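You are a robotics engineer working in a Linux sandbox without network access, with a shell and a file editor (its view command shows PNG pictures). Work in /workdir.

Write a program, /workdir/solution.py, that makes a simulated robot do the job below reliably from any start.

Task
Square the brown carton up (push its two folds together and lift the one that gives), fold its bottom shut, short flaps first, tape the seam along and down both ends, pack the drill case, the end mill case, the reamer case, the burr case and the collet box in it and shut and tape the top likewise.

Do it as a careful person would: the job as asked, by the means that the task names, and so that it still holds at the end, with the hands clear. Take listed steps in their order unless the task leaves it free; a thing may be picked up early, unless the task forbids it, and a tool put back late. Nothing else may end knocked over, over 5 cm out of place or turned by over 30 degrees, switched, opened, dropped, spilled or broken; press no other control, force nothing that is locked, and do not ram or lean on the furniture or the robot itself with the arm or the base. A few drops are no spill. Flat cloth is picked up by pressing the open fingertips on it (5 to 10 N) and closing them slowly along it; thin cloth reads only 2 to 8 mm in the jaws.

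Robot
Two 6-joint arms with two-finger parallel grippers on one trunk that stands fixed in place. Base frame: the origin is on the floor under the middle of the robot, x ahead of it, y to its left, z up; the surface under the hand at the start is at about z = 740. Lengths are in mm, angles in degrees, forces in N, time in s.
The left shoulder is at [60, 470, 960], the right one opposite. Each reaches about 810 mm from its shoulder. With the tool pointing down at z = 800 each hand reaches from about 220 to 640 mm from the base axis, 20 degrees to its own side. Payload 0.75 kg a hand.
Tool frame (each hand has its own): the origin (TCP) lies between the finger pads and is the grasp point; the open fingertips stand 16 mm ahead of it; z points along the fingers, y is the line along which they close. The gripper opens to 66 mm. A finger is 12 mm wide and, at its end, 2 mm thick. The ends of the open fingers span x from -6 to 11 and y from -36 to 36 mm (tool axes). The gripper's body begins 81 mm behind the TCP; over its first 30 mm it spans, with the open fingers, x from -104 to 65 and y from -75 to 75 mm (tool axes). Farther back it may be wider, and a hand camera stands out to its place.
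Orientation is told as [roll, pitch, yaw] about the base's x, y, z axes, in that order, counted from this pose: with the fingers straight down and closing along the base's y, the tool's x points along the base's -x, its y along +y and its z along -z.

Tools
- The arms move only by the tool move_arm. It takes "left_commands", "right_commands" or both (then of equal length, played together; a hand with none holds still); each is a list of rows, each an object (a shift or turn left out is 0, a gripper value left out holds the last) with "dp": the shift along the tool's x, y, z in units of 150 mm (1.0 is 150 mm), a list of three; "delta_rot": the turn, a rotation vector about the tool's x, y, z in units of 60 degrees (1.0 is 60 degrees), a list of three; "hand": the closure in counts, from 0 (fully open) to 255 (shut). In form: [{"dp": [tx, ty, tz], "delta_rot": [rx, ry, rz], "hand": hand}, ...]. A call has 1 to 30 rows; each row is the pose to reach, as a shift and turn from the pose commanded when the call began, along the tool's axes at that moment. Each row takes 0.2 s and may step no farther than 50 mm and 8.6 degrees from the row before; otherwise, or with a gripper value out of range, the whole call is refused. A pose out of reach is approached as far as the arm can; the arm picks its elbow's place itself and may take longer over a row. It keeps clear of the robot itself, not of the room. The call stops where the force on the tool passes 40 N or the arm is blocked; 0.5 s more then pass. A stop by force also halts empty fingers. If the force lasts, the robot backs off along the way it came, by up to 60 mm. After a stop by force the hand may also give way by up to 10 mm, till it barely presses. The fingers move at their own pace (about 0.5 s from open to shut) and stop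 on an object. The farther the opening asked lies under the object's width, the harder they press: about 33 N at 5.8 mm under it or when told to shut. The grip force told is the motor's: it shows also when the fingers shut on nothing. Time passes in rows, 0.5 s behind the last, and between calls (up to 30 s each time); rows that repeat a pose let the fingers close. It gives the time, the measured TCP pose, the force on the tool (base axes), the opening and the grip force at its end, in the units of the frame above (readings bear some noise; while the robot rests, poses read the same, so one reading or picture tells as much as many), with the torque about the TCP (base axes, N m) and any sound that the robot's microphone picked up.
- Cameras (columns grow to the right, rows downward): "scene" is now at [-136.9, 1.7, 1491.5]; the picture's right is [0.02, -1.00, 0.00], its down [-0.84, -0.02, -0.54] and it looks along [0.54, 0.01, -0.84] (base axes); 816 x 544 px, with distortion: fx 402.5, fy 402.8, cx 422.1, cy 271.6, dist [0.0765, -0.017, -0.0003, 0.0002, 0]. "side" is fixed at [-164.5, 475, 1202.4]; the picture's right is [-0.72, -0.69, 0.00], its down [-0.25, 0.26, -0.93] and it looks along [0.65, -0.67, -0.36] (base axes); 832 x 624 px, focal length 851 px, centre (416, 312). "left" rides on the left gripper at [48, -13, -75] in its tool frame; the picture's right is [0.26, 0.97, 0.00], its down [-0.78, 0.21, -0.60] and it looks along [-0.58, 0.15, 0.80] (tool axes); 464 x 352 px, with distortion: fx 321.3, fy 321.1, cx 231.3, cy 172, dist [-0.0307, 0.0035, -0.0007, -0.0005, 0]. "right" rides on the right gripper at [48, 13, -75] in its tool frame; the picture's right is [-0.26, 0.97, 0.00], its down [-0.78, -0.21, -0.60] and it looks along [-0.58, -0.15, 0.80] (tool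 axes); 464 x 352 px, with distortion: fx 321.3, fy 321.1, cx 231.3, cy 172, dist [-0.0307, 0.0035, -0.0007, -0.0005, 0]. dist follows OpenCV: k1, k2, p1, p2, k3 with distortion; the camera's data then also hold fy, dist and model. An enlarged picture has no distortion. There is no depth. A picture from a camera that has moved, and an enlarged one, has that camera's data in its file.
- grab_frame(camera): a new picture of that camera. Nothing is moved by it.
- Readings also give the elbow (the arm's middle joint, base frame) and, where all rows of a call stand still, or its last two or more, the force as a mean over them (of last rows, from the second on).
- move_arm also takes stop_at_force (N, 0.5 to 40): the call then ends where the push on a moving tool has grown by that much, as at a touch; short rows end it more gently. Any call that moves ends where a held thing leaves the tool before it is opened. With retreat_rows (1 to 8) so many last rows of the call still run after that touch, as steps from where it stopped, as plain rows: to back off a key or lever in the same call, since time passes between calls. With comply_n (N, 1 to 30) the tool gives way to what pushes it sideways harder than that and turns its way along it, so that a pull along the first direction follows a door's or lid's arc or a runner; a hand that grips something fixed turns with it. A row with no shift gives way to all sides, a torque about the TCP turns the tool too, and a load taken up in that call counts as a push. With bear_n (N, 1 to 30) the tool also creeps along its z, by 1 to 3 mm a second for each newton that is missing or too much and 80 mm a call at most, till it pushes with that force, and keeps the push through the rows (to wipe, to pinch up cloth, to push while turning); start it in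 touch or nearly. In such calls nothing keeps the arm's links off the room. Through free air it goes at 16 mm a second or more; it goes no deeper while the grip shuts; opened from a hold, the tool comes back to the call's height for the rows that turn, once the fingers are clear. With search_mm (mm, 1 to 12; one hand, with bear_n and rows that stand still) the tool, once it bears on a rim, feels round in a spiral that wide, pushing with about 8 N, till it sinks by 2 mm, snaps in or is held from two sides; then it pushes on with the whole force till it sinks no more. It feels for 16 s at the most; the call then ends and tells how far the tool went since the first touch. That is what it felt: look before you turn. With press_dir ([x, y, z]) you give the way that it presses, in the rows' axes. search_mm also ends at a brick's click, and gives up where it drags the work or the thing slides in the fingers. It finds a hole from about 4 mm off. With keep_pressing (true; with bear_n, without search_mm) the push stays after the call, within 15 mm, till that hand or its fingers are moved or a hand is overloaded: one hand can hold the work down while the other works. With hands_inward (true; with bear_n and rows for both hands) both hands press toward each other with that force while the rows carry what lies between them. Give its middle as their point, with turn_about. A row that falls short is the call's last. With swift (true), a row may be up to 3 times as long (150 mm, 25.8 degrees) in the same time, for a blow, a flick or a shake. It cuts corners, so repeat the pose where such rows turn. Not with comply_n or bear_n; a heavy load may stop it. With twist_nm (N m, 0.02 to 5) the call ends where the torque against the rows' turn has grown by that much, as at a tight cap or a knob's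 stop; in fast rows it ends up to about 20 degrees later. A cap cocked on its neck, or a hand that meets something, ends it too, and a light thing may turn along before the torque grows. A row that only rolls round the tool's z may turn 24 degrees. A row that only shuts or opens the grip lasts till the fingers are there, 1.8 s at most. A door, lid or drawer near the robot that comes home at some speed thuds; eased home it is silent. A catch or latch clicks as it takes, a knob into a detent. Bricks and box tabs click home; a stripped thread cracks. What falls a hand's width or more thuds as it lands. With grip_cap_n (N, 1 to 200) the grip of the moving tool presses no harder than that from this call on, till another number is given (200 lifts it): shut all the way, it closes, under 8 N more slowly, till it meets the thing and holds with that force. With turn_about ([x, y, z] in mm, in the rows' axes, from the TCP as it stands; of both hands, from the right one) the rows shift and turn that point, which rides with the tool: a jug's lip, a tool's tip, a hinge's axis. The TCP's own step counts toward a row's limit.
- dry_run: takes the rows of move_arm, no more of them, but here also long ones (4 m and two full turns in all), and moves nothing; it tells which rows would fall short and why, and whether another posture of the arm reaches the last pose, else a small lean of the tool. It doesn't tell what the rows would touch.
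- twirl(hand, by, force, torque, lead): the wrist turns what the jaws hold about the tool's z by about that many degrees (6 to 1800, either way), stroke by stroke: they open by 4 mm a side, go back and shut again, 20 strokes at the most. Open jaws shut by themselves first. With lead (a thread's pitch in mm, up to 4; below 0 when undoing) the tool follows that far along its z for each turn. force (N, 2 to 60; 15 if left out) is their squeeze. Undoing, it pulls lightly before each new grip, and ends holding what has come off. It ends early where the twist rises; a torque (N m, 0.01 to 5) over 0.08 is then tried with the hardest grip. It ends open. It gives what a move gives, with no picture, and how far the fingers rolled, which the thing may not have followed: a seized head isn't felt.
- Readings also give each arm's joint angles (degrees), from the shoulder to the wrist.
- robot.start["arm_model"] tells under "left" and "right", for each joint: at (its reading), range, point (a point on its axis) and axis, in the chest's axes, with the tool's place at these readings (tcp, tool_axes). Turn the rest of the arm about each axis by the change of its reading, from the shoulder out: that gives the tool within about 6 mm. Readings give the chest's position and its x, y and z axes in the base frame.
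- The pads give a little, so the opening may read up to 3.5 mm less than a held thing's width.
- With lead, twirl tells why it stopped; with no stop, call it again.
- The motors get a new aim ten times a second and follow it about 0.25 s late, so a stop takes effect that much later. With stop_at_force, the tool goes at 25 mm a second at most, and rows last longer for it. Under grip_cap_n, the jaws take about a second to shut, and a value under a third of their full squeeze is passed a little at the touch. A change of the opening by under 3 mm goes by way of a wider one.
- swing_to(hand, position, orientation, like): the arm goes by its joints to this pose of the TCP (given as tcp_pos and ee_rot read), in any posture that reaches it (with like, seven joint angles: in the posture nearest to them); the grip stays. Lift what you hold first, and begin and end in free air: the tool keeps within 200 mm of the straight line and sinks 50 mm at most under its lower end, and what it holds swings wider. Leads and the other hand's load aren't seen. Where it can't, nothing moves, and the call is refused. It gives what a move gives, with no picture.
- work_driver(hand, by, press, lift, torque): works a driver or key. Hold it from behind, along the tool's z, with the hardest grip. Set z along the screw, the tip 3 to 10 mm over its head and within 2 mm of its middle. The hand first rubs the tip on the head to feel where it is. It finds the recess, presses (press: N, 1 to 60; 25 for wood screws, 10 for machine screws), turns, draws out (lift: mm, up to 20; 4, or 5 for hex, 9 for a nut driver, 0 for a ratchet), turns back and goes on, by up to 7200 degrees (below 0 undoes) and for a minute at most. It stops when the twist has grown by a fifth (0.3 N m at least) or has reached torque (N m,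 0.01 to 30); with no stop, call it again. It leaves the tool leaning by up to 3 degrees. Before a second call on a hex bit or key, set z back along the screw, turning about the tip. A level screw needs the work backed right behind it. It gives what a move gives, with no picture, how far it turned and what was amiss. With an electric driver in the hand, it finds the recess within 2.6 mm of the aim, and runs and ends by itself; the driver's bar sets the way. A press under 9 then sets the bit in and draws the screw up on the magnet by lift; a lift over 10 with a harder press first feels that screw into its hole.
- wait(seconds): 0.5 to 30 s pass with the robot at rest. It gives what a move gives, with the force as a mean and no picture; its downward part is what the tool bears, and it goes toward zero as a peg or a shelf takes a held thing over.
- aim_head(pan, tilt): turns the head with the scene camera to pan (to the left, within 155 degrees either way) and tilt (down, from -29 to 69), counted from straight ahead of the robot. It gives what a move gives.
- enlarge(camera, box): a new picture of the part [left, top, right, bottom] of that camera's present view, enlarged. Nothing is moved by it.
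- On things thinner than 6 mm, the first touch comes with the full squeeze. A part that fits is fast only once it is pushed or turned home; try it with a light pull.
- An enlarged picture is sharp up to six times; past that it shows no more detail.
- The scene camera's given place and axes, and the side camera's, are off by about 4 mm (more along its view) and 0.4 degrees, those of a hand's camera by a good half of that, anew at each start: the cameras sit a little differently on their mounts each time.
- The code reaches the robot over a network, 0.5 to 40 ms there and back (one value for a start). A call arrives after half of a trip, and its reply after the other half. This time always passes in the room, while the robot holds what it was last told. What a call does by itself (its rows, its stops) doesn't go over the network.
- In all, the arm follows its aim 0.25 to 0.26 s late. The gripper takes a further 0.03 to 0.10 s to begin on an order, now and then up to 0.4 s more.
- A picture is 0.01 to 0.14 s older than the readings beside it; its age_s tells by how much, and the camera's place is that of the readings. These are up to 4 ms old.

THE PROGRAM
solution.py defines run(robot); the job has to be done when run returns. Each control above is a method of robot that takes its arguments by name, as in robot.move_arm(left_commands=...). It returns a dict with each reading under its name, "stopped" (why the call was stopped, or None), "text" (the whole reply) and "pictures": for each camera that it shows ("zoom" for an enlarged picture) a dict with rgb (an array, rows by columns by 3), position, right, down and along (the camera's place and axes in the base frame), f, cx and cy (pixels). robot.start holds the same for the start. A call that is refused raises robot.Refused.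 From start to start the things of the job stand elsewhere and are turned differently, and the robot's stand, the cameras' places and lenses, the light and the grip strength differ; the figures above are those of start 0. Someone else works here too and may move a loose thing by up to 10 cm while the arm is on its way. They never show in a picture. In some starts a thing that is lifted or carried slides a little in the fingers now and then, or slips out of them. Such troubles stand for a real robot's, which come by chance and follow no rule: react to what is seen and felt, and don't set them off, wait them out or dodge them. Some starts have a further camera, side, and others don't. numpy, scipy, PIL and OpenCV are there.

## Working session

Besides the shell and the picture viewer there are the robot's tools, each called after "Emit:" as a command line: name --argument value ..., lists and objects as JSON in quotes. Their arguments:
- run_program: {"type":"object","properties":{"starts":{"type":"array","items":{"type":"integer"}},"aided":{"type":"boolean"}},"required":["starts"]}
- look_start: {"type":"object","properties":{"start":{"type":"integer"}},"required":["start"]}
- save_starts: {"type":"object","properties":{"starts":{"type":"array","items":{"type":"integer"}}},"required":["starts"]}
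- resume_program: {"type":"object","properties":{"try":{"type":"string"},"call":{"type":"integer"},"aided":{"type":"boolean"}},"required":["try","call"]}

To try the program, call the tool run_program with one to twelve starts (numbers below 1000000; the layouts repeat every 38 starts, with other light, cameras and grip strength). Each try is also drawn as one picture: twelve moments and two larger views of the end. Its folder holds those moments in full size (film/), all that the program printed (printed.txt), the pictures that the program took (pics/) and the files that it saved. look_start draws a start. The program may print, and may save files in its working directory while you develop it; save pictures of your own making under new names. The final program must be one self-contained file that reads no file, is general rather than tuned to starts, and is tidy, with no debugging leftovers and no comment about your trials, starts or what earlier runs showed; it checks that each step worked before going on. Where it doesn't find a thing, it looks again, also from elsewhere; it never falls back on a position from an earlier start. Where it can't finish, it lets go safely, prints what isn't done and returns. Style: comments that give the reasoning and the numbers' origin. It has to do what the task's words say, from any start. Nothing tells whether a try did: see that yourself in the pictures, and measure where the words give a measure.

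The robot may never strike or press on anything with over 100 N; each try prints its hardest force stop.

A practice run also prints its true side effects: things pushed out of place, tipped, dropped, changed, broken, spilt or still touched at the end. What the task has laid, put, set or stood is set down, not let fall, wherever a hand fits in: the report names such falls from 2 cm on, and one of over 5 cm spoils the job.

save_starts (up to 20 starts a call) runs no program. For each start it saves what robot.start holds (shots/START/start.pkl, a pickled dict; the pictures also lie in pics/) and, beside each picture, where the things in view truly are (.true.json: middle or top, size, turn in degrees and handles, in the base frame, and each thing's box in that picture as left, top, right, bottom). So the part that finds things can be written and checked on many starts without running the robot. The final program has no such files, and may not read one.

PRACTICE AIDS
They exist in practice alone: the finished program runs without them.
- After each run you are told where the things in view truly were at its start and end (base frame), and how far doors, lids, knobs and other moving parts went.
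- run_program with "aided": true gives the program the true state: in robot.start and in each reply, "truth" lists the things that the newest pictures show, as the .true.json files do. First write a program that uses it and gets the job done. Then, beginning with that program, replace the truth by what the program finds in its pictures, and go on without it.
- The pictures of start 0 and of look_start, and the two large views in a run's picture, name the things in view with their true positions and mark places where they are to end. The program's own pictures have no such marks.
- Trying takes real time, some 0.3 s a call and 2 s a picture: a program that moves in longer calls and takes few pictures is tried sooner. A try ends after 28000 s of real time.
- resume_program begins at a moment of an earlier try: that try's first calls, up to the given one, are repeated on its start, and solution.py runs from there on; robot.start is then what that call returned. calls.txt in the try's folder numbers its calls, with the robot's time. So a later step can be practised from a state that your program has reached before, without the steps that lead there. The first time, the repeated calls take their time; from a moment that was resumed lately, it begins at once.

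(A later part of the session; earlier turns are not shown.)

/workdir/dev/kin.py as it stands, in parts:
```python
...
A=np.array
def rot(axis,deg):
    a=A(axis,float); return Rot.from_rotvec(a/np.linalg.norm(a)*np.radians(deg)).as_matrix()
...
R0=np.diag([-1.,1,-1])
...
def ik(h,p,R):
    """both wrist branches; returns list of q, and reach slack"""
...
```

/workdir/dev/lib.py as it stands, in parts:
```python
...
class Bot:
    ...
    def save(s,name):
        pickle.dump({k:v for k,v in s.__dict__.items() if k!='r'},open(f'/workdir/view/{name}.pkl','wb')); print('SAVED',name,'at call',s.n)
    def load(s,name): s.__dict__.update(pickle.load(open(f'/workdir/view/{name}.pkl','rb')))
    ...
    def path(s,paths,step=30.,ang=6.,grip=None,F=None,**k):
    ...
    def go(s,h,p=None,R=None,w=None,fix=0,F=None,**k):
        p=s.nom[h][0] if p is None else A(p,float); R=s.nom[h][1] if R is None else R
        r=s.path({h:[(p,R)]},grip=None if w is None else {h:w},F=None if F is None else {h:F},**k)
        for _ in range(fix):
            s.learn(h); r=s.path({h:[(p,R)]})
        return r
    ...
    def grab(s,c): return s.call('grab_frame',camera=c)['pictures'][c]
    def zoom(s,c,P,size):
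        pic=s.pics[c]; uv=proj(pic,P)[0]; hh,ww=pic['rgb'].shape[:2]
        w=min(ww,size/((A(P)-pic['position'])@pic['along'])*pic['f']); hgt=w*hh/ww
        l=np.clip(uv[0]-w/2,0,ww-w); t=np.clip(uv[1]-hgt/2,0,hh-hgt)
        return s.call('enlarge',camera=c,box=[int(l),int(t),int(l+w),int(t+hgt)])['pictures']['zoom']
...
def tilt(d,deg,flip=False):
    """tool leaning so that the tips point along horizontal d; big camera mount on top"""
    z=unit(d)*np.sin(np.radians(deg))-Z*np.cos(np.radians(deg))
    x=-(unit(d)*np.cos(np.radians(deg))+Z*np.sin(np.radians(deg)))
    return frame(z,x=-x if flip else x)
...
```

View /workdir/view/s.png

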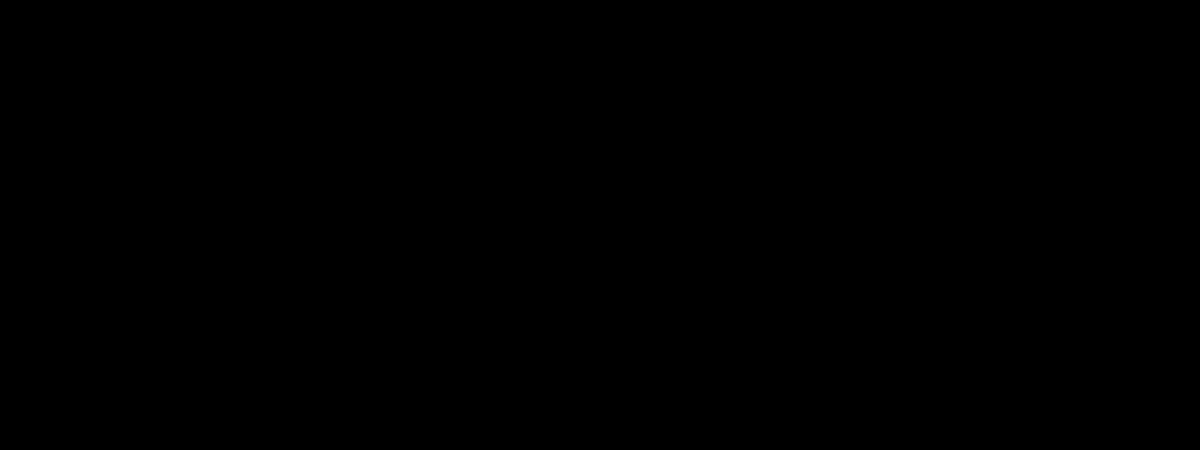

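```bash
cd /workdir; ls; ls dev; cat dev/kin.py; cat dev/lib.py; cat solution.py
```

```text
dev
pics
runs
shots
solution.py
start0
tools
view
__pycache__
kin.py
lib.py
ortho.py
q.sh
sheet.py
import numpy as np
from scipy.spatial.transform import Rotation as Rot
A=np.array
def rot(axis,deg):
    a=A(axis,float); return Rot.from_rotvec(a/np.linalg.norm(a)*np.radians(deg)).as_matrix()
X,Y,Z=np.eye(3)
R0=np.diag([-1.,1,-1])
def rpy2R(r): return Rot.from_euler('xyz',r,degrees=True).as_matrix()@R0
def R2rpy(R): return Rot.from_matrix(R@R0.T).as_euler('xyz',degrees=True)
def unit(v): v=A(v,float); return v/np.linalg.norm(v)
def frame(z,x=None,y=None):
    z=unit(z)
    if x is not None:
        x=unit(A(x,float)-z*np.dot(x,z)); y=np.cross(z,x)
    else:
        y=unit(A(y,float)-z*np.dot(y,z)); x=np.cross(y,z)
    return np.column_stack([x,y,z])
SH={'left':A([60,470,960.]),'right':A([60,-470,960.])}
LIM=A([[-175,175],[-104,70],[2,178],[-175,175],[-105,126],[-175,175.]])
def fk(h,q):
    s=1 if h=='right' else -1
    R=rot(Z,s*q[0])@rot(Y,q[1]); e=SH[h]+R@A([60,0,300.])
    R=R@rot(Y,q[2]); w=e+R@A([0,0,300.])
    R=R@rot(Z,s*q[3])@rot(Y,q[4])@rot(Z,s*q[5])
    return w+R[:,2]*200,R,e,w
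def ik(h,p,R):
    """both wrist branches; returns list of q, and reach slack"""
    s=1 if h=='right' else -1
    w=p-R[:,2]*200-SH[h]
    a=np.degrees(np.arctan2(w[1],w[0])); r=np.hypot(w[0],w[1]); d=np.linalg.norm(w)
    L1,L2=np.hypot(60,300),300
    slack=L1+L2-d
    c=np.clip((d*d-L1*L1-L2*L2)/(2*L1*L2),-1,1); el=np.arccos(c)
    sh=np.arctan2(r,w[2])-np.arctan2(L2*np.sin(el),L1+L2*np.cos(el))
    q1=np.degrees(sh)-11.31; q2=np.degrees(el)+11.31
    M=(rot(Z,a)@rot(Y,q1+q2)).T@R
    b=np.degrees(np.arccos(np.clip(M[2,2],-1,1))); r1=np.degrees(np.arctan2(M[1,2],M[0,2])); r2=np.degrees(np.arctan2(M[2,1],-M[2,0]))
    wr=lambda x:(x+180)%360-180
    return [A([s*a,q1,q2,s*r1,b,s*r2]),A([s*a,q1,q2,s*wr(r1+180),-b,s*wr(r2+180)])],slack
def rays(pic,uv):
    import cv2
    uv=A(uv,float).reshape(-1,1,2)
    K=A([[pic['f'],0,pic['cx']],[0,pic.get('fy',pic['f']),pic['cy']],[0,0,1]])
    n=cv2.undistortPoints(uv,K,A(pic.get('dist',np.zeros(5)),float)).reshape(-1,2)
    return n[:,:1]*A(pic['right'])+n[:,1:]*A(pic['down'])+A(pic['along'])
def onz(pic,uv,z):
    d=rays(pic,uv); o=A(pic['position']); return o+d*((z-o[2])/d[:,2:])
def proj(pic,P):
    P=A(P,float).reshape(-1,3)-A(pic['position'])
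    zz=P@A(pic['along']); x=P@A(pic['right'])/zz; y=P@A(pic['down'])/zz
    k1,k2,p1,p2,k3=pic.get('dist',np.zeros(5)); r2=x*x+y*y; g=1+k1*r2+k2*r2*r2+k3*r2**3
    xd=x*g+2*p1*x*y+p2*(r2+2*x*x); yd=y*g+p1*(r2+2*y*y)+2*p2*x*y
    return np.column_stack([pic['f']*xd+pic['cx'],pic.get('fy',pic['f'])*yd+pic['cy']])
def loadpic(path):
    import json
    from PIL import Image
    p=json.load(open(path.replace('.png','.json'))); p['rgb']=A(Image.open(path).convert('RGB')); return p
def jac(h,q):
    s=1 if h=='right' else -1
    p,R,e,w=fk(h,q); R1=rot(Z,s*q[0]); R3=R1@rot(Y,q[1]+q[2]); R4=R3@rot(Z,s*q[3])
    ax=[s*Z,R1[:,1],R1[:,1],s*R3[:,2],R4[:,1],s*R[:,2]]; pt=[SH[h],SH[h],e,w,w,w]
    return np.column_stack([np.r_[np.cross(a,(p-o)/1000),a] for a,o in zip(ax,pt)])
def ikn(h,p,R,q):
    qs,sl=ik(h,p,R); return min(qs,key=lambda x:np.abs(x-q).sum())
from kin import *
import time,pickle,os
np.set_printoptions(precision=1,suppress=True,linewidth=200)
H=('left','right'); L_,R_=H
KP=A([78,265,227,45,80,20]); FR=A([.12,.45,.38,.17,.1,.1])
def sag(h,q):
    s=lambda x:np.sin(np.radians(x)); J=jac(h,q)
    return A([0,.15+1.05*s(q[1]+11.3)+.45*s(q[1]+q[2])-J[2,4],-.35+.8*s(q[1]+q[2]),-3.5*J[2,3],-1*J[2,4],0])
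class Bot:
    def __init__(s,robot):
        s.r=robot; s.last=robot.start; s.n=0; s.truth={}; s.now={}; s.pics={}; s.mem={}
        s.take(robot.start)
        s.nom={h:s.pose(h) for h in H}; s.cmd=dict(s.nom); s.qd={h:s.q(h) for h in H}
        s.bias={h:np.zeros(6) for h in H}; s.fs={h:np.zeros(6) for h in H}; s.F={h:np.zeros(6) for h in H}
        s.cmd={h:s.tocmd(h,*s.nom[h],s.F[h]) for h in H}
    def save(s,name):
        pickle.dump({k:v for k,v in s.__dict__.items() if k!='r'},open(f'/workdir/view/{name}.pkl','wb')); print('SAVED',name,'at call',s.n)
    def load(s,name): s.__dict__.update(pickle.load(open(f'/workdir/view/{name}.pkl','rb')))
    def take(s,r):
        if 'left_tcp_pos' in r: s.last=r
        if r.get('truth') and r.get('pictures'):
            t=r['truth']; t=t['things'] if isinstance(t,dict) else t
            s.now={x['name']:x for x in t}; s.truth.update(s.now)
        s.pics.update(r.get('pictures',{}))
        return r
    def call(s,name,**k):
        s.n+=1; return s.take(getattr(s.r,name)(**k))
    def pose(s,h): return A(s.last[h+'_tcp_pos'],float),rpy2R(s.last[h+'_ee_rot'])
    def q(s,h): return np.delete(A(s.last[h+'_joint angles']),2)
    def err(s,h): return s.pose(h)[0]-s.nom[h][0]
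    def show(s,tag='',hs=H):
        l=s.last
        for h in hs:
            print(f"[{s.n}]{tag} {h[0]} p{np.round(s.pose(h)[0]).astype(int)} e{s.err(h)} F{np.round(A(l[h+'_ft_force'])).astype(int)} w{l[h+'_gripper_width']} g{l[h+'_gripper_force']:.0f} q{np.round(s.q(h)).astype(int)}", l.get('sound',''))
    def tocmd(s,h,p,R,F):
        q=ikn(h,p,R,s.qd[h])
        if ik(h,p,R)[1]<0 or (q<LIM[:,0]).any() or (q>LIM[:,1]).any() or np.abs(q-s.qd[h]).max()>40: print('!!reach',h,p,q)
        s.fs[h]=np.clip(s.fs[h]+(q-s.qd[h])/0.15,-1,1); s.qd[h]=q
        return fk(h,q-sag(h,q)+FR*s.fs[h]+s.bias[h]+np.degrees(jac(h,q).T@F/KP))[:2]
    def path(s,paths,step=30.,ang=6.,grip=None,F=None,**k):
        hs=list(paths); n=len(paths[hs[0]]); rows={h:[] for h in hs}; cur={h:s.nom[h] for h in hs}; cf={h:s.F[h] for h in hs}
        for i in range(n):
            m=1; nf={}
            for h in hs:
                w=paths[h][i]; p,R=w[:2]; nf[h]=cf[h] if len(w)<3 else np.r_[w[2],np.zeros(6)][:6]
                if F and h in F: nf[h]=np.r_[F[h],np.zeros(6)][:6]
                m=max(m,np.linalg.norm(p-cur[h][0])/step,np.degrees(Rot.from_matrix(cur[h][1].T@R).magnitude())/ang,np.linalg.norm((nf[h]-cf[h])[:3])/1.5)
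            m=int(np.ceil(m-1e-6))
            for h in hs:
                p,R=paths[h][i][:2]; rv=Rot.from_matrix(cur[h][1].T@R).as_rotvec()
                rows[h]+=[s.tocmd(h,cur[h][0]+(p-cur[h][0])*j/m,cur[h][1]@Rot.from_rotvec(rv*j/m).as_matrix(),cf[h]+(nf[h]-cf[h])*j/m) for j in range(1,m+1)]
                cur[h]=(A(p,float),R); cf[h]=nf[h]
        s.nom.update(cur); s.F.update(cf)
        N=len(rows[hs[0]]); i=0
        while i<N:
            j=min(N,i+30); kw={}
            for h in hs:
                for jj in range(i,j):
                    if Rot.from_matrix(s.cmd[h][1].T@rows[h][jj][1]).magnitude()>2.9: j=jj;break
            for h in hs:
                p0,Rr=s.cmd[h]; out=[]
                for p,R in rows[h][i:j]:
                    d={'dp':(Rr.T@(p-p0)/150).tolist(),'delta_rot':(Rot.from_matrix(Rr.T@R).as_rotvec(degrees=True)/60).tolist()}
                    if grip and h in grip: d['hand']=int(round(255*(1-min(grip[h],66)/66)))
                    out.append(d)
                kw[h+'_commands']=out
            r=s.call('move_arm',**kw,**k)
            for h in hs: s.cmd[h]=rows[h][j-1]
            if r['stopped']:
                print('STOP',r['stopped'])
                for h in hs: s.cmd[h]=s.nom[h]=s.pose(h); s.qd[h]=s.q(h); s.F[h]=np.zeros(6); s.bias[h]=np.zeros(6)
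                return r
            i=j
        return r
    def learn(s,*hs):
        for h in hs: s.bias[h]=s.bias[h]+ikn(h,*s.nom[h],s.q(h))-ikn(h,*s.pose(h),s.q(h))
    def go(s,h,p=None,R=None,w=None,fix=0,F=None,**k):
        p=s.nom[h][0] if p is None else A(p,float); R=s.nom[h][1] if R is None else R
        r=s.path({h:[(p,R)]},grip=None if w is None else {h:w},F=None if F is None else {h:F},**k)
        for _ in range(fix):
            s.learn(h); r=s.path({h:[(p,R)]})
        return r
    def go2(s,l,r,wl=None,wr=None,fix=0,**k):
        g={h:w for h,w in zip(H,(wl,wr)) if w is not None}
        P={'left':[l],'right':[r]}
        o=s.path(P,grip=g,**k)
        for _ in range(fix):
            s.learn(*H); o=s.path(P)
        return o
    def by(s,h,d,**k): return s.go(h,s.nom[h][0]+A(d,float),**k)
    def grip(s,h,w,**k): return s.path({h:[s.nom[h]]*2},grip={h:w},**k)
    def grab(s,c): return s.call('grab_frame',camera=c)['pictures'][c]
    def zoom(s,c,P,size):
        pic=s.pics[c]; uv=proj(pic,P)[0]; hh,ww=pic['rgb'].shape[:2]
        w=min(ww,size/((A(P)-pic['position'])@pic['along'])*pic['f']); hgt=w*hh/ww
        l=np.clip(uv[0]-w/2,0,ww-w); t=np.clip(uv[1]-hgt/2,0,hh-hgt)
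        return s.call('enlarge',camera=c,box=[int(l),int(t),int(l+w),int(t+hgt)])['pictures']['zoom']
    def angles(s):
        o={k.replace('brown carton ',''):v['now'] for k,v in s.now.items() if 'now' in v}
        c=s.now.get('brown carton',{}); g=s.now.get('blue tape gun')
        print('   T',c.get('centre'),c.get('yaw'),c.get('tilt'),' '.join(''.join(w[0] for w in k.split())+'=%.0f'%v for k,v in sorted(o.items())), ('G',g['centre'],g['yaw'],g['tilt']) if g and g['centre'][2]>770 else '')
def tilt(d,deg,flip=False):
    """tool leaning so that the tips point along horizontal d; big camera mount on top"""
    z=unit(d)*np.sin(np.radians(deg))-Z*np.cos(np.radians(deg))
    x=-(unit(d)*np.cos(np.radians(deg))+Z*np.sin(np.radians(deg)))
    return frame(z,x=-x if flip else x)
def tip(P,R,off=(0,0,16)): return (A(P,float)-R@A(off,float),R)
def cs(d): return np.cos(np.radians(d))
def sn(d): return np.sin(np.radians(d))
def dev(fn):
    def run(robot):
        import contextlib,traceback
        with open('/workdir/view/log.txt','w') as f, contextlib.redirect_stdout(f):
            try: fn(Bot(robot))
            except Exception: traceback.print_exc(file=f)
    return run
import sys,os; sys.path.insert(0,'/workdir/dev')
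from lib import *
@dev
def run(b):
    c=A([360,-145,740.]); bb=rot(Z,-88)@X; a=np.cross(Z,bb)
    L=c-100*bb; M=c+100*bb; Rr=c+250*bb
    def look(h,P,R,size,d=130):
        s=1 if h==R_ else -1
        al=R@A([-.58,-.15*s,.8]); cam=P-al*d; p=cam-R@A([48,13*s,-75])
        b.go(h,p+60*Z,R); b.go(h,p,R,fix=1); b.grab(h); b.zoom(h,P,size); b.go(h,p+60*Z,R)
    look(R_,Rr-48*a+8*Z,tilt(rot(Z,30)@X,30),60,170)
    look(L_,L-48*a+5*Z,tilt(rot(Z,-40)@X,30),60,170)
```

```bash
cd /workdir; ls tools runs pics; cat dev/q.sh; cat dev/sheet.py; ls runs/* | head -80; cat shots/7/pics/*scene.true.json | head -150
```

```text
pics:

runs:
003_start0
004_start0
005_start3
006_start0
007_start3
008_start7
009_start7
010_start16
010_start7
011_start7
012_start7
013_start7
014_start7

tools:
cd /workdir; python3 dev/sheet.py last "$@"
import sys,glob,os
from PIL import Image,ImageDraw
# usage: sheet.py run [cols] [width] [glob]
run=sys.argv[1]
if run=='last': run=sorted(glob.glob('/workdir/runs/*'),key=lambda s:int(os.path.basename(s).split('_')[0]))[-1]
elif not os.path.isdir(run): run=glob.glob(f'/workdir/runs/{run}*')[0]
cols=int(sys.argv[2]) if len(sys.argv)>2 else 3; w=int(sys.argv[3]) if len(sys.argv)>3 else 520
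pats=sys.argv[4:] or ['*']
fs=sorted({f for p in pats for f in glob.glob(run+'/pics/'+p+'.png') if not os.path.basename(f).startswith('000')},key=lambda f:int(os.path.basename(f).split('_')[0]))
h=w*3//4; W=Image.new('RGB',(cols*w,max(1,-(-len(fs)//cols))*h))
for k,f in enumerate(fs):
    im=Image.open(f).convert('RGB'); sc=min(w/im.width,h/im.height); im=im.resize((int(im.width*sc),int(im.height*sc)),Image.LANCZOS)
    ImageDraw.Draw(im).text((3,3),os.path.basename(f)[:-4],fill=(255,255,0)); W.paste(im,((k%cols)*w,(k//cols)*h))
W.save('/workdir/view/s.png'); print(run,len(fs))
runs/003_start0:
calls.txt
film
film.png
pics
printed.txt
solution.py

runs/004_start0:
calls.txt
film
film.png
pics
printed.txt
solution.py

runs/005_start3:
calls.txt
film
film.png
pics
printed.txt
solution.py

runs/006_start0:
calls.txt
film
film.png
pics
printed.txt
solution.py

runs/007_start3:
calls.txt
film
film.png
pics
printed.txt
solution.py

runs/008_start7:
calls.txt
film
film.png
pics
printed.txt
solution.py

runs/009_start7:
calls.txt
film
film.png
pics
printed.txt
solution.py

runs/010_start16:
calls.txt
film
film.png
pics
printed.txt
solution.py

runs/010_start7:
calls.txt
film
film.png
pics
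printed.txt
solution.py

runs/011_start7:
calls.txt
film
film.png
pics
printed.txt
solution.py

{"time_s": 0.0, "things": [{"name": "brown carton", "centre": [360.0, -145.0, 742.0], "size": [200.0, 96.0, 4.0], "yaw": -88.0, "tilt": 0, "foot_top_z": [740.0, 743.0]}, {"name": "drill case", "centre": [458.0, 216.0, 751.0], "size": [110.0, 45.0, 22.0], "yaw": 14.0, "tilt": 0, "foot_top_z": [740.0, 762.0], "box": [276, 196, 309, 242]}, {"name": "brown carton inside", "top": [318.0, -146.0, 818.0], "size": [188.0, 138.0], "yaw": -88.0}, {"name": "end mill case", "centre": [317.0, 180.0, 752.0], "size": [105.0, 40.0, 24.0], "yaw": 82.0, "tilt": 0, "foot_top_z": [740.0, 764.0], "box": [279, 259, 334, 281]}, {"name": "reamer case", "centre": [515.0, 71.0, 753.0], "size": [120.0, 26.0, 26.0], "yaw": -84.0, "tilt": 0, "foot_top_z": [740.0, 766.0], "box": [328, 182, 381, 206]}, {"name": "burr case", "centre": [631.0, 80.0, 750.0], "size": [85.0, 36.0, 20.0], "yaw": -41.0, "tilt": 0, "foot_top_z": [740.0, 760.0], "box": [332, 144, 365, 175]}, {"name": "collet box", "centre": [612.0, 310.0, 764.0], "size": [45.0, 45.0, 48.0], "yaw": -148.0, "tilt": 0, "foot_top_z": [740.0, 788.0], "box": [238, 152, 268, 185]}, {"name": "brown carton left wall", "centre": [359.0, -119.0, 748.0], "moves": "turns", "axis": [-1.0, -0.03, 0.0], "pivot": [361.0, -194.0, 749.0], "now": 2.0, "shut_open": [90.0, 0.0], "box": [407, 219, 480, 262]}, {"name": "brown carton left top flap", "centre": [442.0, -117.0, 748.0], "handles": [[472.0, -116.0, 748.0]], "moves": "turns", "axis": [-0.03, 1.0, -0.03], "pivot": [404.0, -118.0, 748.0], "now": 0.0, "shut_open": [90.0, 0.0], "box": [405, 195, 471, 228]}, {"name": "brown carton front top flap", "centre": [446.0, -142.0, 742.0], "handles": [[476.0, -141.0, 742.0]],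 "moves": "turns", "axis": [0.03, -1.0, 0.0], "pivot": [408.0, -143.0, 742.0], "now": 0.0, "shut_open": [90.0, 0.0], "box": [404, 195, 472, 226]}, {"name": "brown carton left bottom flap", "centre": [277.0, -122.0, 748.0], "handles": [[248.0, -146.0, 749.0]], "moves": "turns", "axis": [0.03, -1.0, 0.03], "pivot": [315.0, -121.0, 748.0], "now": 0.0, "shut_open": [90.0, 0.0], "box": [414, 251, 487, 292]}, {"name": "brown carton back wall", "centre": [364.0, -294.0, 751.0], "moves": "turns", "axis": [-1.0, -0.03, 0.0], "pivot": [367.0, -394.0, 749.0], "now": 178.0, "shut_open": [90.0, 0.0], "box": [471, 207, 570, 254]}, {"name": "brown carton front bottom flap", "centre": [274.0, -147.0, 742.0], "handles": [[243.0, -115.0, 742.0]], "moves": "turns", "axis": [-0.03, 1.0, 0.0], "pivot": [312.0, -146.0, 742.0], "now": 0.0, "shut_open": [90.0, 0.0], "box": [415, 254, 510, 295]}, {"name": "brown carton back top flap", "centre": [450.0, -292.0, 751.0], "handles": [[480.0, -291.0, 751.0]], "moves": "turns", "axis": [-0.03, 1.0, 0.0], "pivot": [412.0, -293.0, 751.0], "now": 0.0, "shut_open": [90.0, 0.0], "box": [466, 183, 554, 217]}, {"name": "brown carton back bottom flap", "centre": [278.0, -297.0, 751.0], "handles": [[249.0, -330.0, 751.0]], "moves": "turns", "axis": [0.03, -1.0, 0.0], "pivot": [316.0, -296.0, 751.0], "now": 0.0, "shut_open": [90.0, 0.0], "box": [482, 241, 581, 283]}, {"name": "blue tape gun", "centre": [534.0, -526.0, 769.0], "size": [307.0, 125.0, 58.0], "yaw": 25.0, "tilt": 0, "foot_top_z": [740.0, 798.0], "handles": [[456.0, -582.0, 769.0]], "box": [558, 105, 659, 203]}]}
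```

View /workdir/start0/pics/000_scene.png

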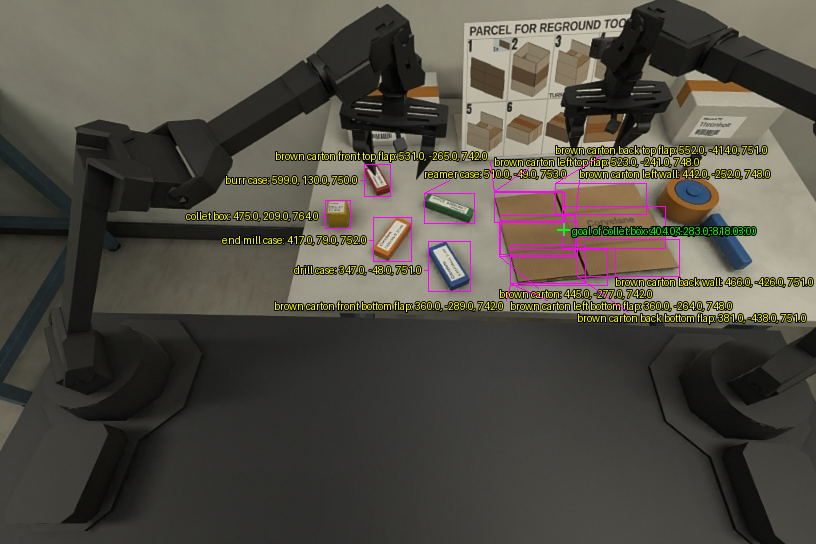

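```bash
cd /workdir; python3 - <<'E'
import re
s=open('dev/lib.py').read()
s=s.replace("""or np.abs(q-s.qd[h]).max()>40: print('!!reach',h,p,q)""","""or np.abs(q-s.qd[h]).max()>40: raise ValueError(f'reach {h} {p} {q} slack {ik(h,p,R)[1]:.0f}')""")
open('dev/lib.py','w').write(s)
E
cat > solution.py <<'E'
import sys,os; sys.path.insert(0,'/workdir/dev')
from lib import *
@dev
def run(b):
    t=b.truth['brown carton']; c=A(t['centre']); c[2]=740; bb=rot(Z,t['yaw'])@X; a=np.cross(Z,bb)
    L=c-100*bb; M=c+100*bb; Rr=c+250*bb
    print(c,bb)
    b.zoom('side',L-48*a+5*Z,130)
    b.zoom('side',c+50*bb-120*a+5*Z,130)
    def look(h,P,R,size,d=130):
        s=1 if h==R_ else -1
        al=R@A([-.58,-.15*s,.8]); cam=P-al*d; p=cam-R@A([48,13*s,-75])
        b.go(h,p+80*Z,R); b.go(h,p,R,fix=1); b.grab(h); b.zoom(h,P,size); b.go(h,p+80*Z,R)
    look(L_,L-48*a+5*Z,tilt(rot(Z,-50)@X,20),70,150)
    look(L_,c+70*bb-122*a+5*Z,tilt(rot(Z,-30)@X,25),110,150)
    b.go(L_,[350,45,1000],R0)
    look(R_,Rr-48*a+8*Z,tilt(rot(Z,50)@X,15),70,190)
E
```

```text
(no output)
```

Emit:
run_program --starts '[0]' --aided true

```text
start 0: the program ran to its end; ended at 0 s after 2 calls; force stops 0; side effects: none; picture: runs/015_start0/film.png
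truly, at the start (base frame, mm): brown carton middle [445.0, -277.0, 742.0], turned -82.0 degrees; drill case middle [347.0, -48.0, 751.0], turned 27.0 degrees; brown carton inside top [404.0, -283.0, 818.0], turned -82.0 degrees; end mill case middle [417.0, 79.0, 752.0], turned -27.0 degrees; reamer case middle [510.0, -49.0, 753.0], turned 66.0 degrees; burr case middle [599.0, 130.0, 750.0], turned 26.0 degrees; collet box middle [475.0, 209.0, 764.0], turned -87.0 degrees; brown carton left wall middle [442.0, -252.0, 748.0], turned to 2.0 degrees (shut 90.0, open 0.0); brown carton left bottom flap middle [360.0, -264.0, 748.0], turned to 0.0 degrees (shut 90.0, open 0.0); brown carton front bottom flap middle [360.0, -289.0, 742.0], turned to 0.0 degrees (shut 90.0, open 0.0); brown carton left top flap middle [523.0, -241.0, 748.0], turned to 0.0 degrees (shut 90.0, open 0.0); brown carton front top flap middle [531.0, -265.0, 742.0], turned to 0.0 degrees (shut 90.0, open 0.0); brown carton back wall middle [466.0, -426.0, 751.0], turned to 178.0 degrees (shut 90.0, open 0.0); brown carton back bottom flap middle [381.0, -438.0, 751.0], turned to 0.0 degrees (shut 90.0, open 0.0); brown carton back top flap middle [552.0, -414.0, 751.0], turned to 0.0 degrees (shut 90.0, open 0.0); brown carton right bottom flap middle [388.0, -462.0, 744.0], turned to -0.0 degrees (shut 90.0, open 0.0)
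truly, at the end (base frame, mm): brown carton middle [445.0, -277.0, 742.0], turned -82.0 degrees; drill case middle [347.0, -48.0, 751.0], turned 27.0 degrees; brown carton inside top [404.0, -283.0, 818.0], turned -82.0 degrees; end mill case middle [417.0, 79.0, 752.0], turned -27.0 degrees; reamer case middle [510.0, -49.0, 753.0], turned 66.0 degrees; burr case middle [599.0, 130.0, 750.0], turned 26.0 degrees; collet box middle [475.0, 209.0, 764.0], turned -87.0 degrees; brown carton left wall middle [442.0, -252.0, 748.0], turned to 2.0 degrees (shut 90.0, open 0.0); brown carton left bottom flap middle [360.0, -264.0, 748.0], turned to 0.0 degrees (shut 90.0, open 0.0); brown carton front bottom flap middle [360.0, -289.0, 742.0], turned to 0.0 degrees (shut 90.0, open 0.0); brown carton left top flap middle [523.0, -241.0, 748.0], turned to 0.0 degrees (shut 90.0, open 0.0); brown carton front top flap middle [531.0, -265.0, 742.0], turned to 0.0 degrees (shut 90.0, open 0.0); brown carton back wall middle [466.0, -426.0, 751.0], turned to 178.0 degrees (shut 90.0, open 0.0); brown carton back bottom flap middle [381.0, -438.0, 751.0], turned to 0.0 degrees (shut 90.0, open 0.0); brown carton back top flap middle [552.0, -414.0, 751.0], turned to 0.0 degrees (shut 90.0, open 0.0); brown carton right bottom flap middle [388.0, -462.0, 744.0], turned to -0.0 degrees (shut 90.0, open 0.0)
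truly, parts that move: brown carton left wall turns from 90 (shut) to 0 (open) degrees: 2 at the start, 2 to 2 on the way, 2 at the end; brown carton left bottom flap turns from 90 (shut) to 0 (open) degrees: 0 at the start, 0 to 0 on the way, 0 at the end; brown carton front bottom flap turns from 90 (shut) to 0 (open) degrees: 0 at the start, 0 to 0 on the way, 0 at the end; brown carton left top flap turns from 90 (shut) to 0 (open) degrees: 0 at the start, 0 to 0 on the way, 0 at the end; brown carton front top flap turns from 90 (shut) to 0 (open) degrees: 0 at the start, 0 to 0 on the way, 0 at the end; brown carton back wall turns from 90 (shut) to 0 (open) degrees: 178 at the start, 178 to 178 on the way, 178 at the end; brown carton back bottom flap turns from 90 (shut) to 0 (open) degrees: 0 at the start, 0 to 0 on the way, 0 at the end; brown carton back top flap turns from 90 (shut) to 0 (open) degrees: 0 at the start, 0 to 0 on the way, 0 at the end
```

```bash
cd /workdir; cat view/log.txt; sh dev/q.sh 3 600
```

```text
[ 445. -277.  740.] [ 0.1 -1.   0. ]
Traceback (most recent call last):
  File "/workdir/dev/lib.py", line 114, in run
    try: fn(Bot(robot))
         ~~^^^^^^^^^^^^
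  File "solution.py", line 14, in run
    look(L_,L-48*a+5*Z,tilt(rot(Z,-50)@X,20),70,150)
    ~~~~^^^^^^^^^^^^^^^^^^^^^^^^^^^^^^^^^^^^^^^^^^^^
  File "solution.py", line 13, in look
    b.go(h,p+80*Z,R); b.go(h,p,R,fix=1); b.grab(h); b.zoom(h,P,size); b.go(h,p+80*Z,R)
    ~~~~^^^^^^^^^^^^
  File "/workdir/dev/lib.py", line 79, in go
    r=s.path({h:[(p,R)]},grip=None if w is None else {h:w},F=None if F is None else {h:F},**k)
  File "/workdir/dev/lib.py", line 51, in path
    rows[h]+=[s.tocmd(h,cur[h][0]+(p-cur[h][0])*j/m,cur[h][1]@Rot.from_rotvec(rv*j/m).as_matrix(),cf[h]+(nf[h]-cf[h])*j/m) for j in range(1,m+1)]
              ~~~~~~~^^^^^^^^^^^^^^^^^^^^^^^^^^^^^^^^^^^^^^^^^^^^^^^^^^^^^^^^^^^^^^^^^^^^^^^^^^^^^^^^^^^^^^^^^^^^^^^^^^^^^
  File "/workdir/dev/lib.py", line 37, in tocmd
    if ik(h,p,R)[1]<0 or (q<LIM[:,0]).any() or (q>LIM[:,1]).any() or np.abs(q-s.qd[h]).max()>40: raise ValueError(f'reach {h} {p} {q} slack {ik(h,p,R)[1]:.0f}')
                                                                                                 ^^^^^^^^^^^^^^^^^^^^^^^^^^^^^^^^^^^^^^^^^^^^^^^^^^^^^^^^^^^^^^^
ValueError: reach left [ 344.3 -107.2  893. ] [65.5 66.7 11.3 -5.7 87.5 26.3] slack -0
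/workdir/runs/015_start0 2
```

View /workdir/view/s.png

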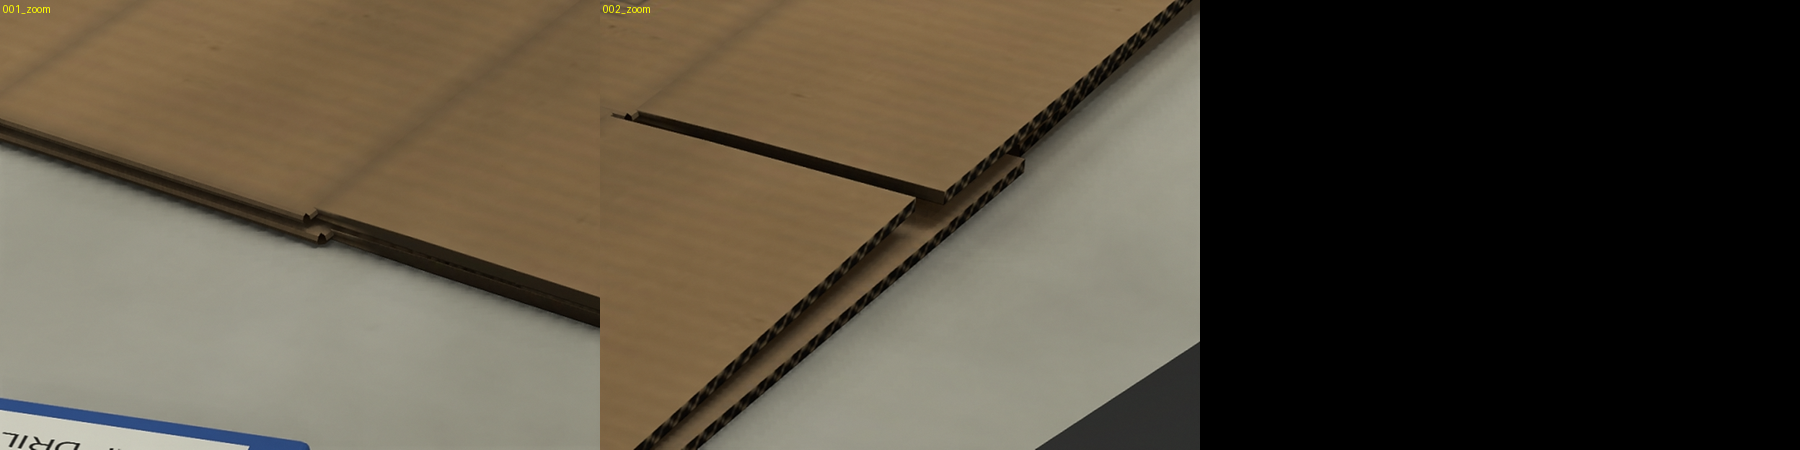

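```bash
cd /workdir; python3 -c "
from PIL import Image
im=Image.open('runs/015_start0/pics/001_zoom.png'); print(im.size)
w,h=im.size
im.crop((int(w*.38),int(h*.36),int(w*.68),int(h*.66))).resize((1000,750),Image.LANCZOS).point(lambda v:min(255,int(v*1.8))).save('view/s.png')"
```

```text
(832, 624)
```

View /workdir/view/s.png

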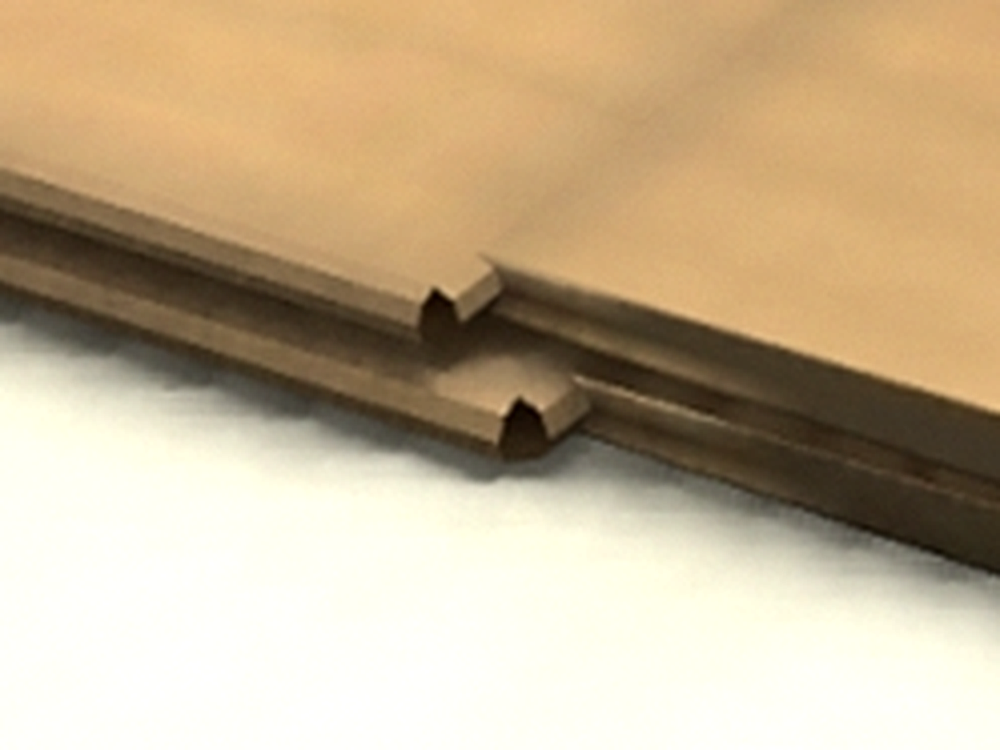

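```bash
cd /workdir
python3 - <<'E'
import json,glob,sys
sys.path.insert(0,'dev')
from kin import *
for s in range(38):
    T={}
    for f in glob.glob(f'shots/{s}/pics/*.true.json'):
        for t in json.load(open(f))['things']: T[t['name']]=t
    c=T['brown carton']; g=T.get('blue tape gun',{})
    print(s,'c',[int(v) for v in c['centre'][:2]],int(c['yaw']),'gun',[int(v) for v in g.get('centre',[0,0])[:2]],g.get('yaw'),' '.join('%d,%d'%tuple(T[n]['centre'][:2]) if n in T else '-' for n in ['drill case','end mill case','reamer case','burr case','collet box']))
E
```

```text
0 c [445, -277] -82 gun [0, 0] None 347,-48 417,79 510,-49 599,130 475,209
1 c [460, -188] -76 gun [466, -519] 26.0 316,-6 331,156 609,-37 479,86 573,118
2 c [346, -121] -39 gun [0, 0] None 403,314 349,184 418,69 589,222 302,80
3 c [435, -74] -83 gun [0, 0] None 443,242 648,266 330,166 357,362 486,162
4 c [389, -263] -84 gun [0, 0] None 349,-57 398,50 533,-36 344,133 515,60
5 c [385, -185] -90 gun [0, 0] None 345,5 316,162 591,-49 532,224 395,214
6 c [327, -155] -66 gun [0, 0] None 352,212 355,33 587,-93 543,42 450,121
7 c [360, -145] -88 gun [534, -526] 25.0 458,216 317,180 515,71 631,80 612,310
8 c [514, -201] -99 gun [0, 0] None 285,-77 375,50 413,-42 476,41 578,6
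9 c [379, -353] -15 gun [0, 0] None 381,-153 363,-45 576,-154 456,132 478,7
10 c [471, -113] -91 gun [0, 0] None 468,66 513,278 606,50 622,170 467,159
11 c [358, -149] -89 gun [0, 0] None 397,59 397,236 520,131 654,170 516,266
12 c [361, -253] -76 gun [0, 0] None 337,134 420,43 420,-83 546,-131 576,10
13 c [478, -107] -84 gun [0, 0] None 403,89 324,167 610,237 625,97 530,125
14 c [455, -245] -96 gun [0, 0] None 406,50 505,-48 535,193 346,-102 589,91
15 c [345, -305] -73 gun [385, -641] 7.0 347,-126 320,48 494,-118 475,-22 421,61Traceback (most recent call last):
  File "<stdin>", line 8, in <module>
KeyError: 'brown carton'
```

```bash
cd /workdir; python3 - <<'E'
import json,glob,sys
sys.path.insert(0,'dev')
from kin import *
for s in range(16,38):
    T={}
    for f in glob.glob(f'shots/{s}/pics/*.true.json'):
        for t in json.load(open(f))['things']: T[t['name']]=t
    c=T.get('brown carton') or T.get('brown carton inside'); g=T.get('blue tape gun',{})
    print(s,'c',[int(v) for v in (c.get('centre') or c.get('top'))[:2]] if c else None,c and int(c['yaw']),'gun',[int(v) for v in g.get('centre',[0,0])[:2]],g.get('yaw'),' '.join('%d,%d'%tuple(T[n]['centre'][:2]) if n in T else '-' for n in ['drill case','end mill case','reamer case','burr case','collet box']))
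E
python3 - <<'E'
from PIL import Image
W=Image.new('RGB',(6*330,7*200))
for s in range(38):
    im=Image.open(f'/workdir/shots/{s}/pics/000_scene.png').convert('RGB')
    W.paste(im.crop((150,40,810,440)).resize((330,200),Image.LANCZOS),((s%6)*330,(s//6)*200))
W.save('/workdir/view/s.png')
E
```

```text
16 c [317, -241] -98 gun [0, 0] None 339,3 390,116 473,-60 575,49 511,161
17 c [530, -196] -93 gun [0, 0] None 374,-119 479,5 341,156 461,152 378,-15
18 c [455, -160] -109 gun [0, 0] None 352,-23 338,89 495,15 310,193 612,48
19 c [500, -180] -95 gun [0, 0] None 576,-22 355,96 633,168 435,183 559,231
20 c [437, -156] -130 gun [0, 0] None 482,215 334,293 476,65 322,144 603,226
21 c [370, -142] -47 gun [0, 0] None 401,183 579,344 350,76 559,101 603,227
22 c [368, -93] -61 gun [0, 0] None 364,111 534,304 525,158 369,302 563,-25
23 c [482, -287] -72 gun [0, 0] None 466,29 332,48 633,-132 388,155 432,-60
24 c [379, -126] -75 gun [0, 0] None 471,42 327,98 579,182 572,24 444,195
25 c [410, -272] -63 gun [0, 0] None 365,-93 362,71 638,-217 477,-64 502,147
26 c [468, -145] -90 gun [0, 0] None 639,294 322,185 502,188 587,70 451,97
27 c [461, -114] -129 gun [0, 0] None 468,291 385,46 549,44 581,160 283,-54
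28 c [401, -328] -126 gun [0, 0] None 409,-96 360,99 611,-116 477,71 291,-50
29 c [382, -247] -58 gun [0, 0] None 355,-1 579,192 368,128 661,-106 529,42
30 c [346, -267] 1 gun [0, 0] None 545,26 364,46 518,-73 362,187 491,140
31 c [433, -295] -98 gun [0, 0] None 343,-20 351,104 366,-99 487,-29 534,110
32 c [456, -259] -106 gun [0, 0] None 329,-58 413,179 626,-161 564,140 546,-20
33 c [350, -165] -72 gun [0, 0] None 524,59 353,167 464,309 465,164 617,144
34 c [416, -64] -77 gun [0, 0] None 472,144 502,323 638,231 320,191 614,320
35 c [467, -72] -70 gun [0, 0] None 454,86 429,178 623,63 584,307 305,149
36 c [458, -350] 16 gun [455, -646] 8.0 452,-78 599,113 488,90 330,1 316,-109
37 c [453, -214] -67 gun [0, 0] None 428,-54 340,44 616,-70 532,69 426,202
```

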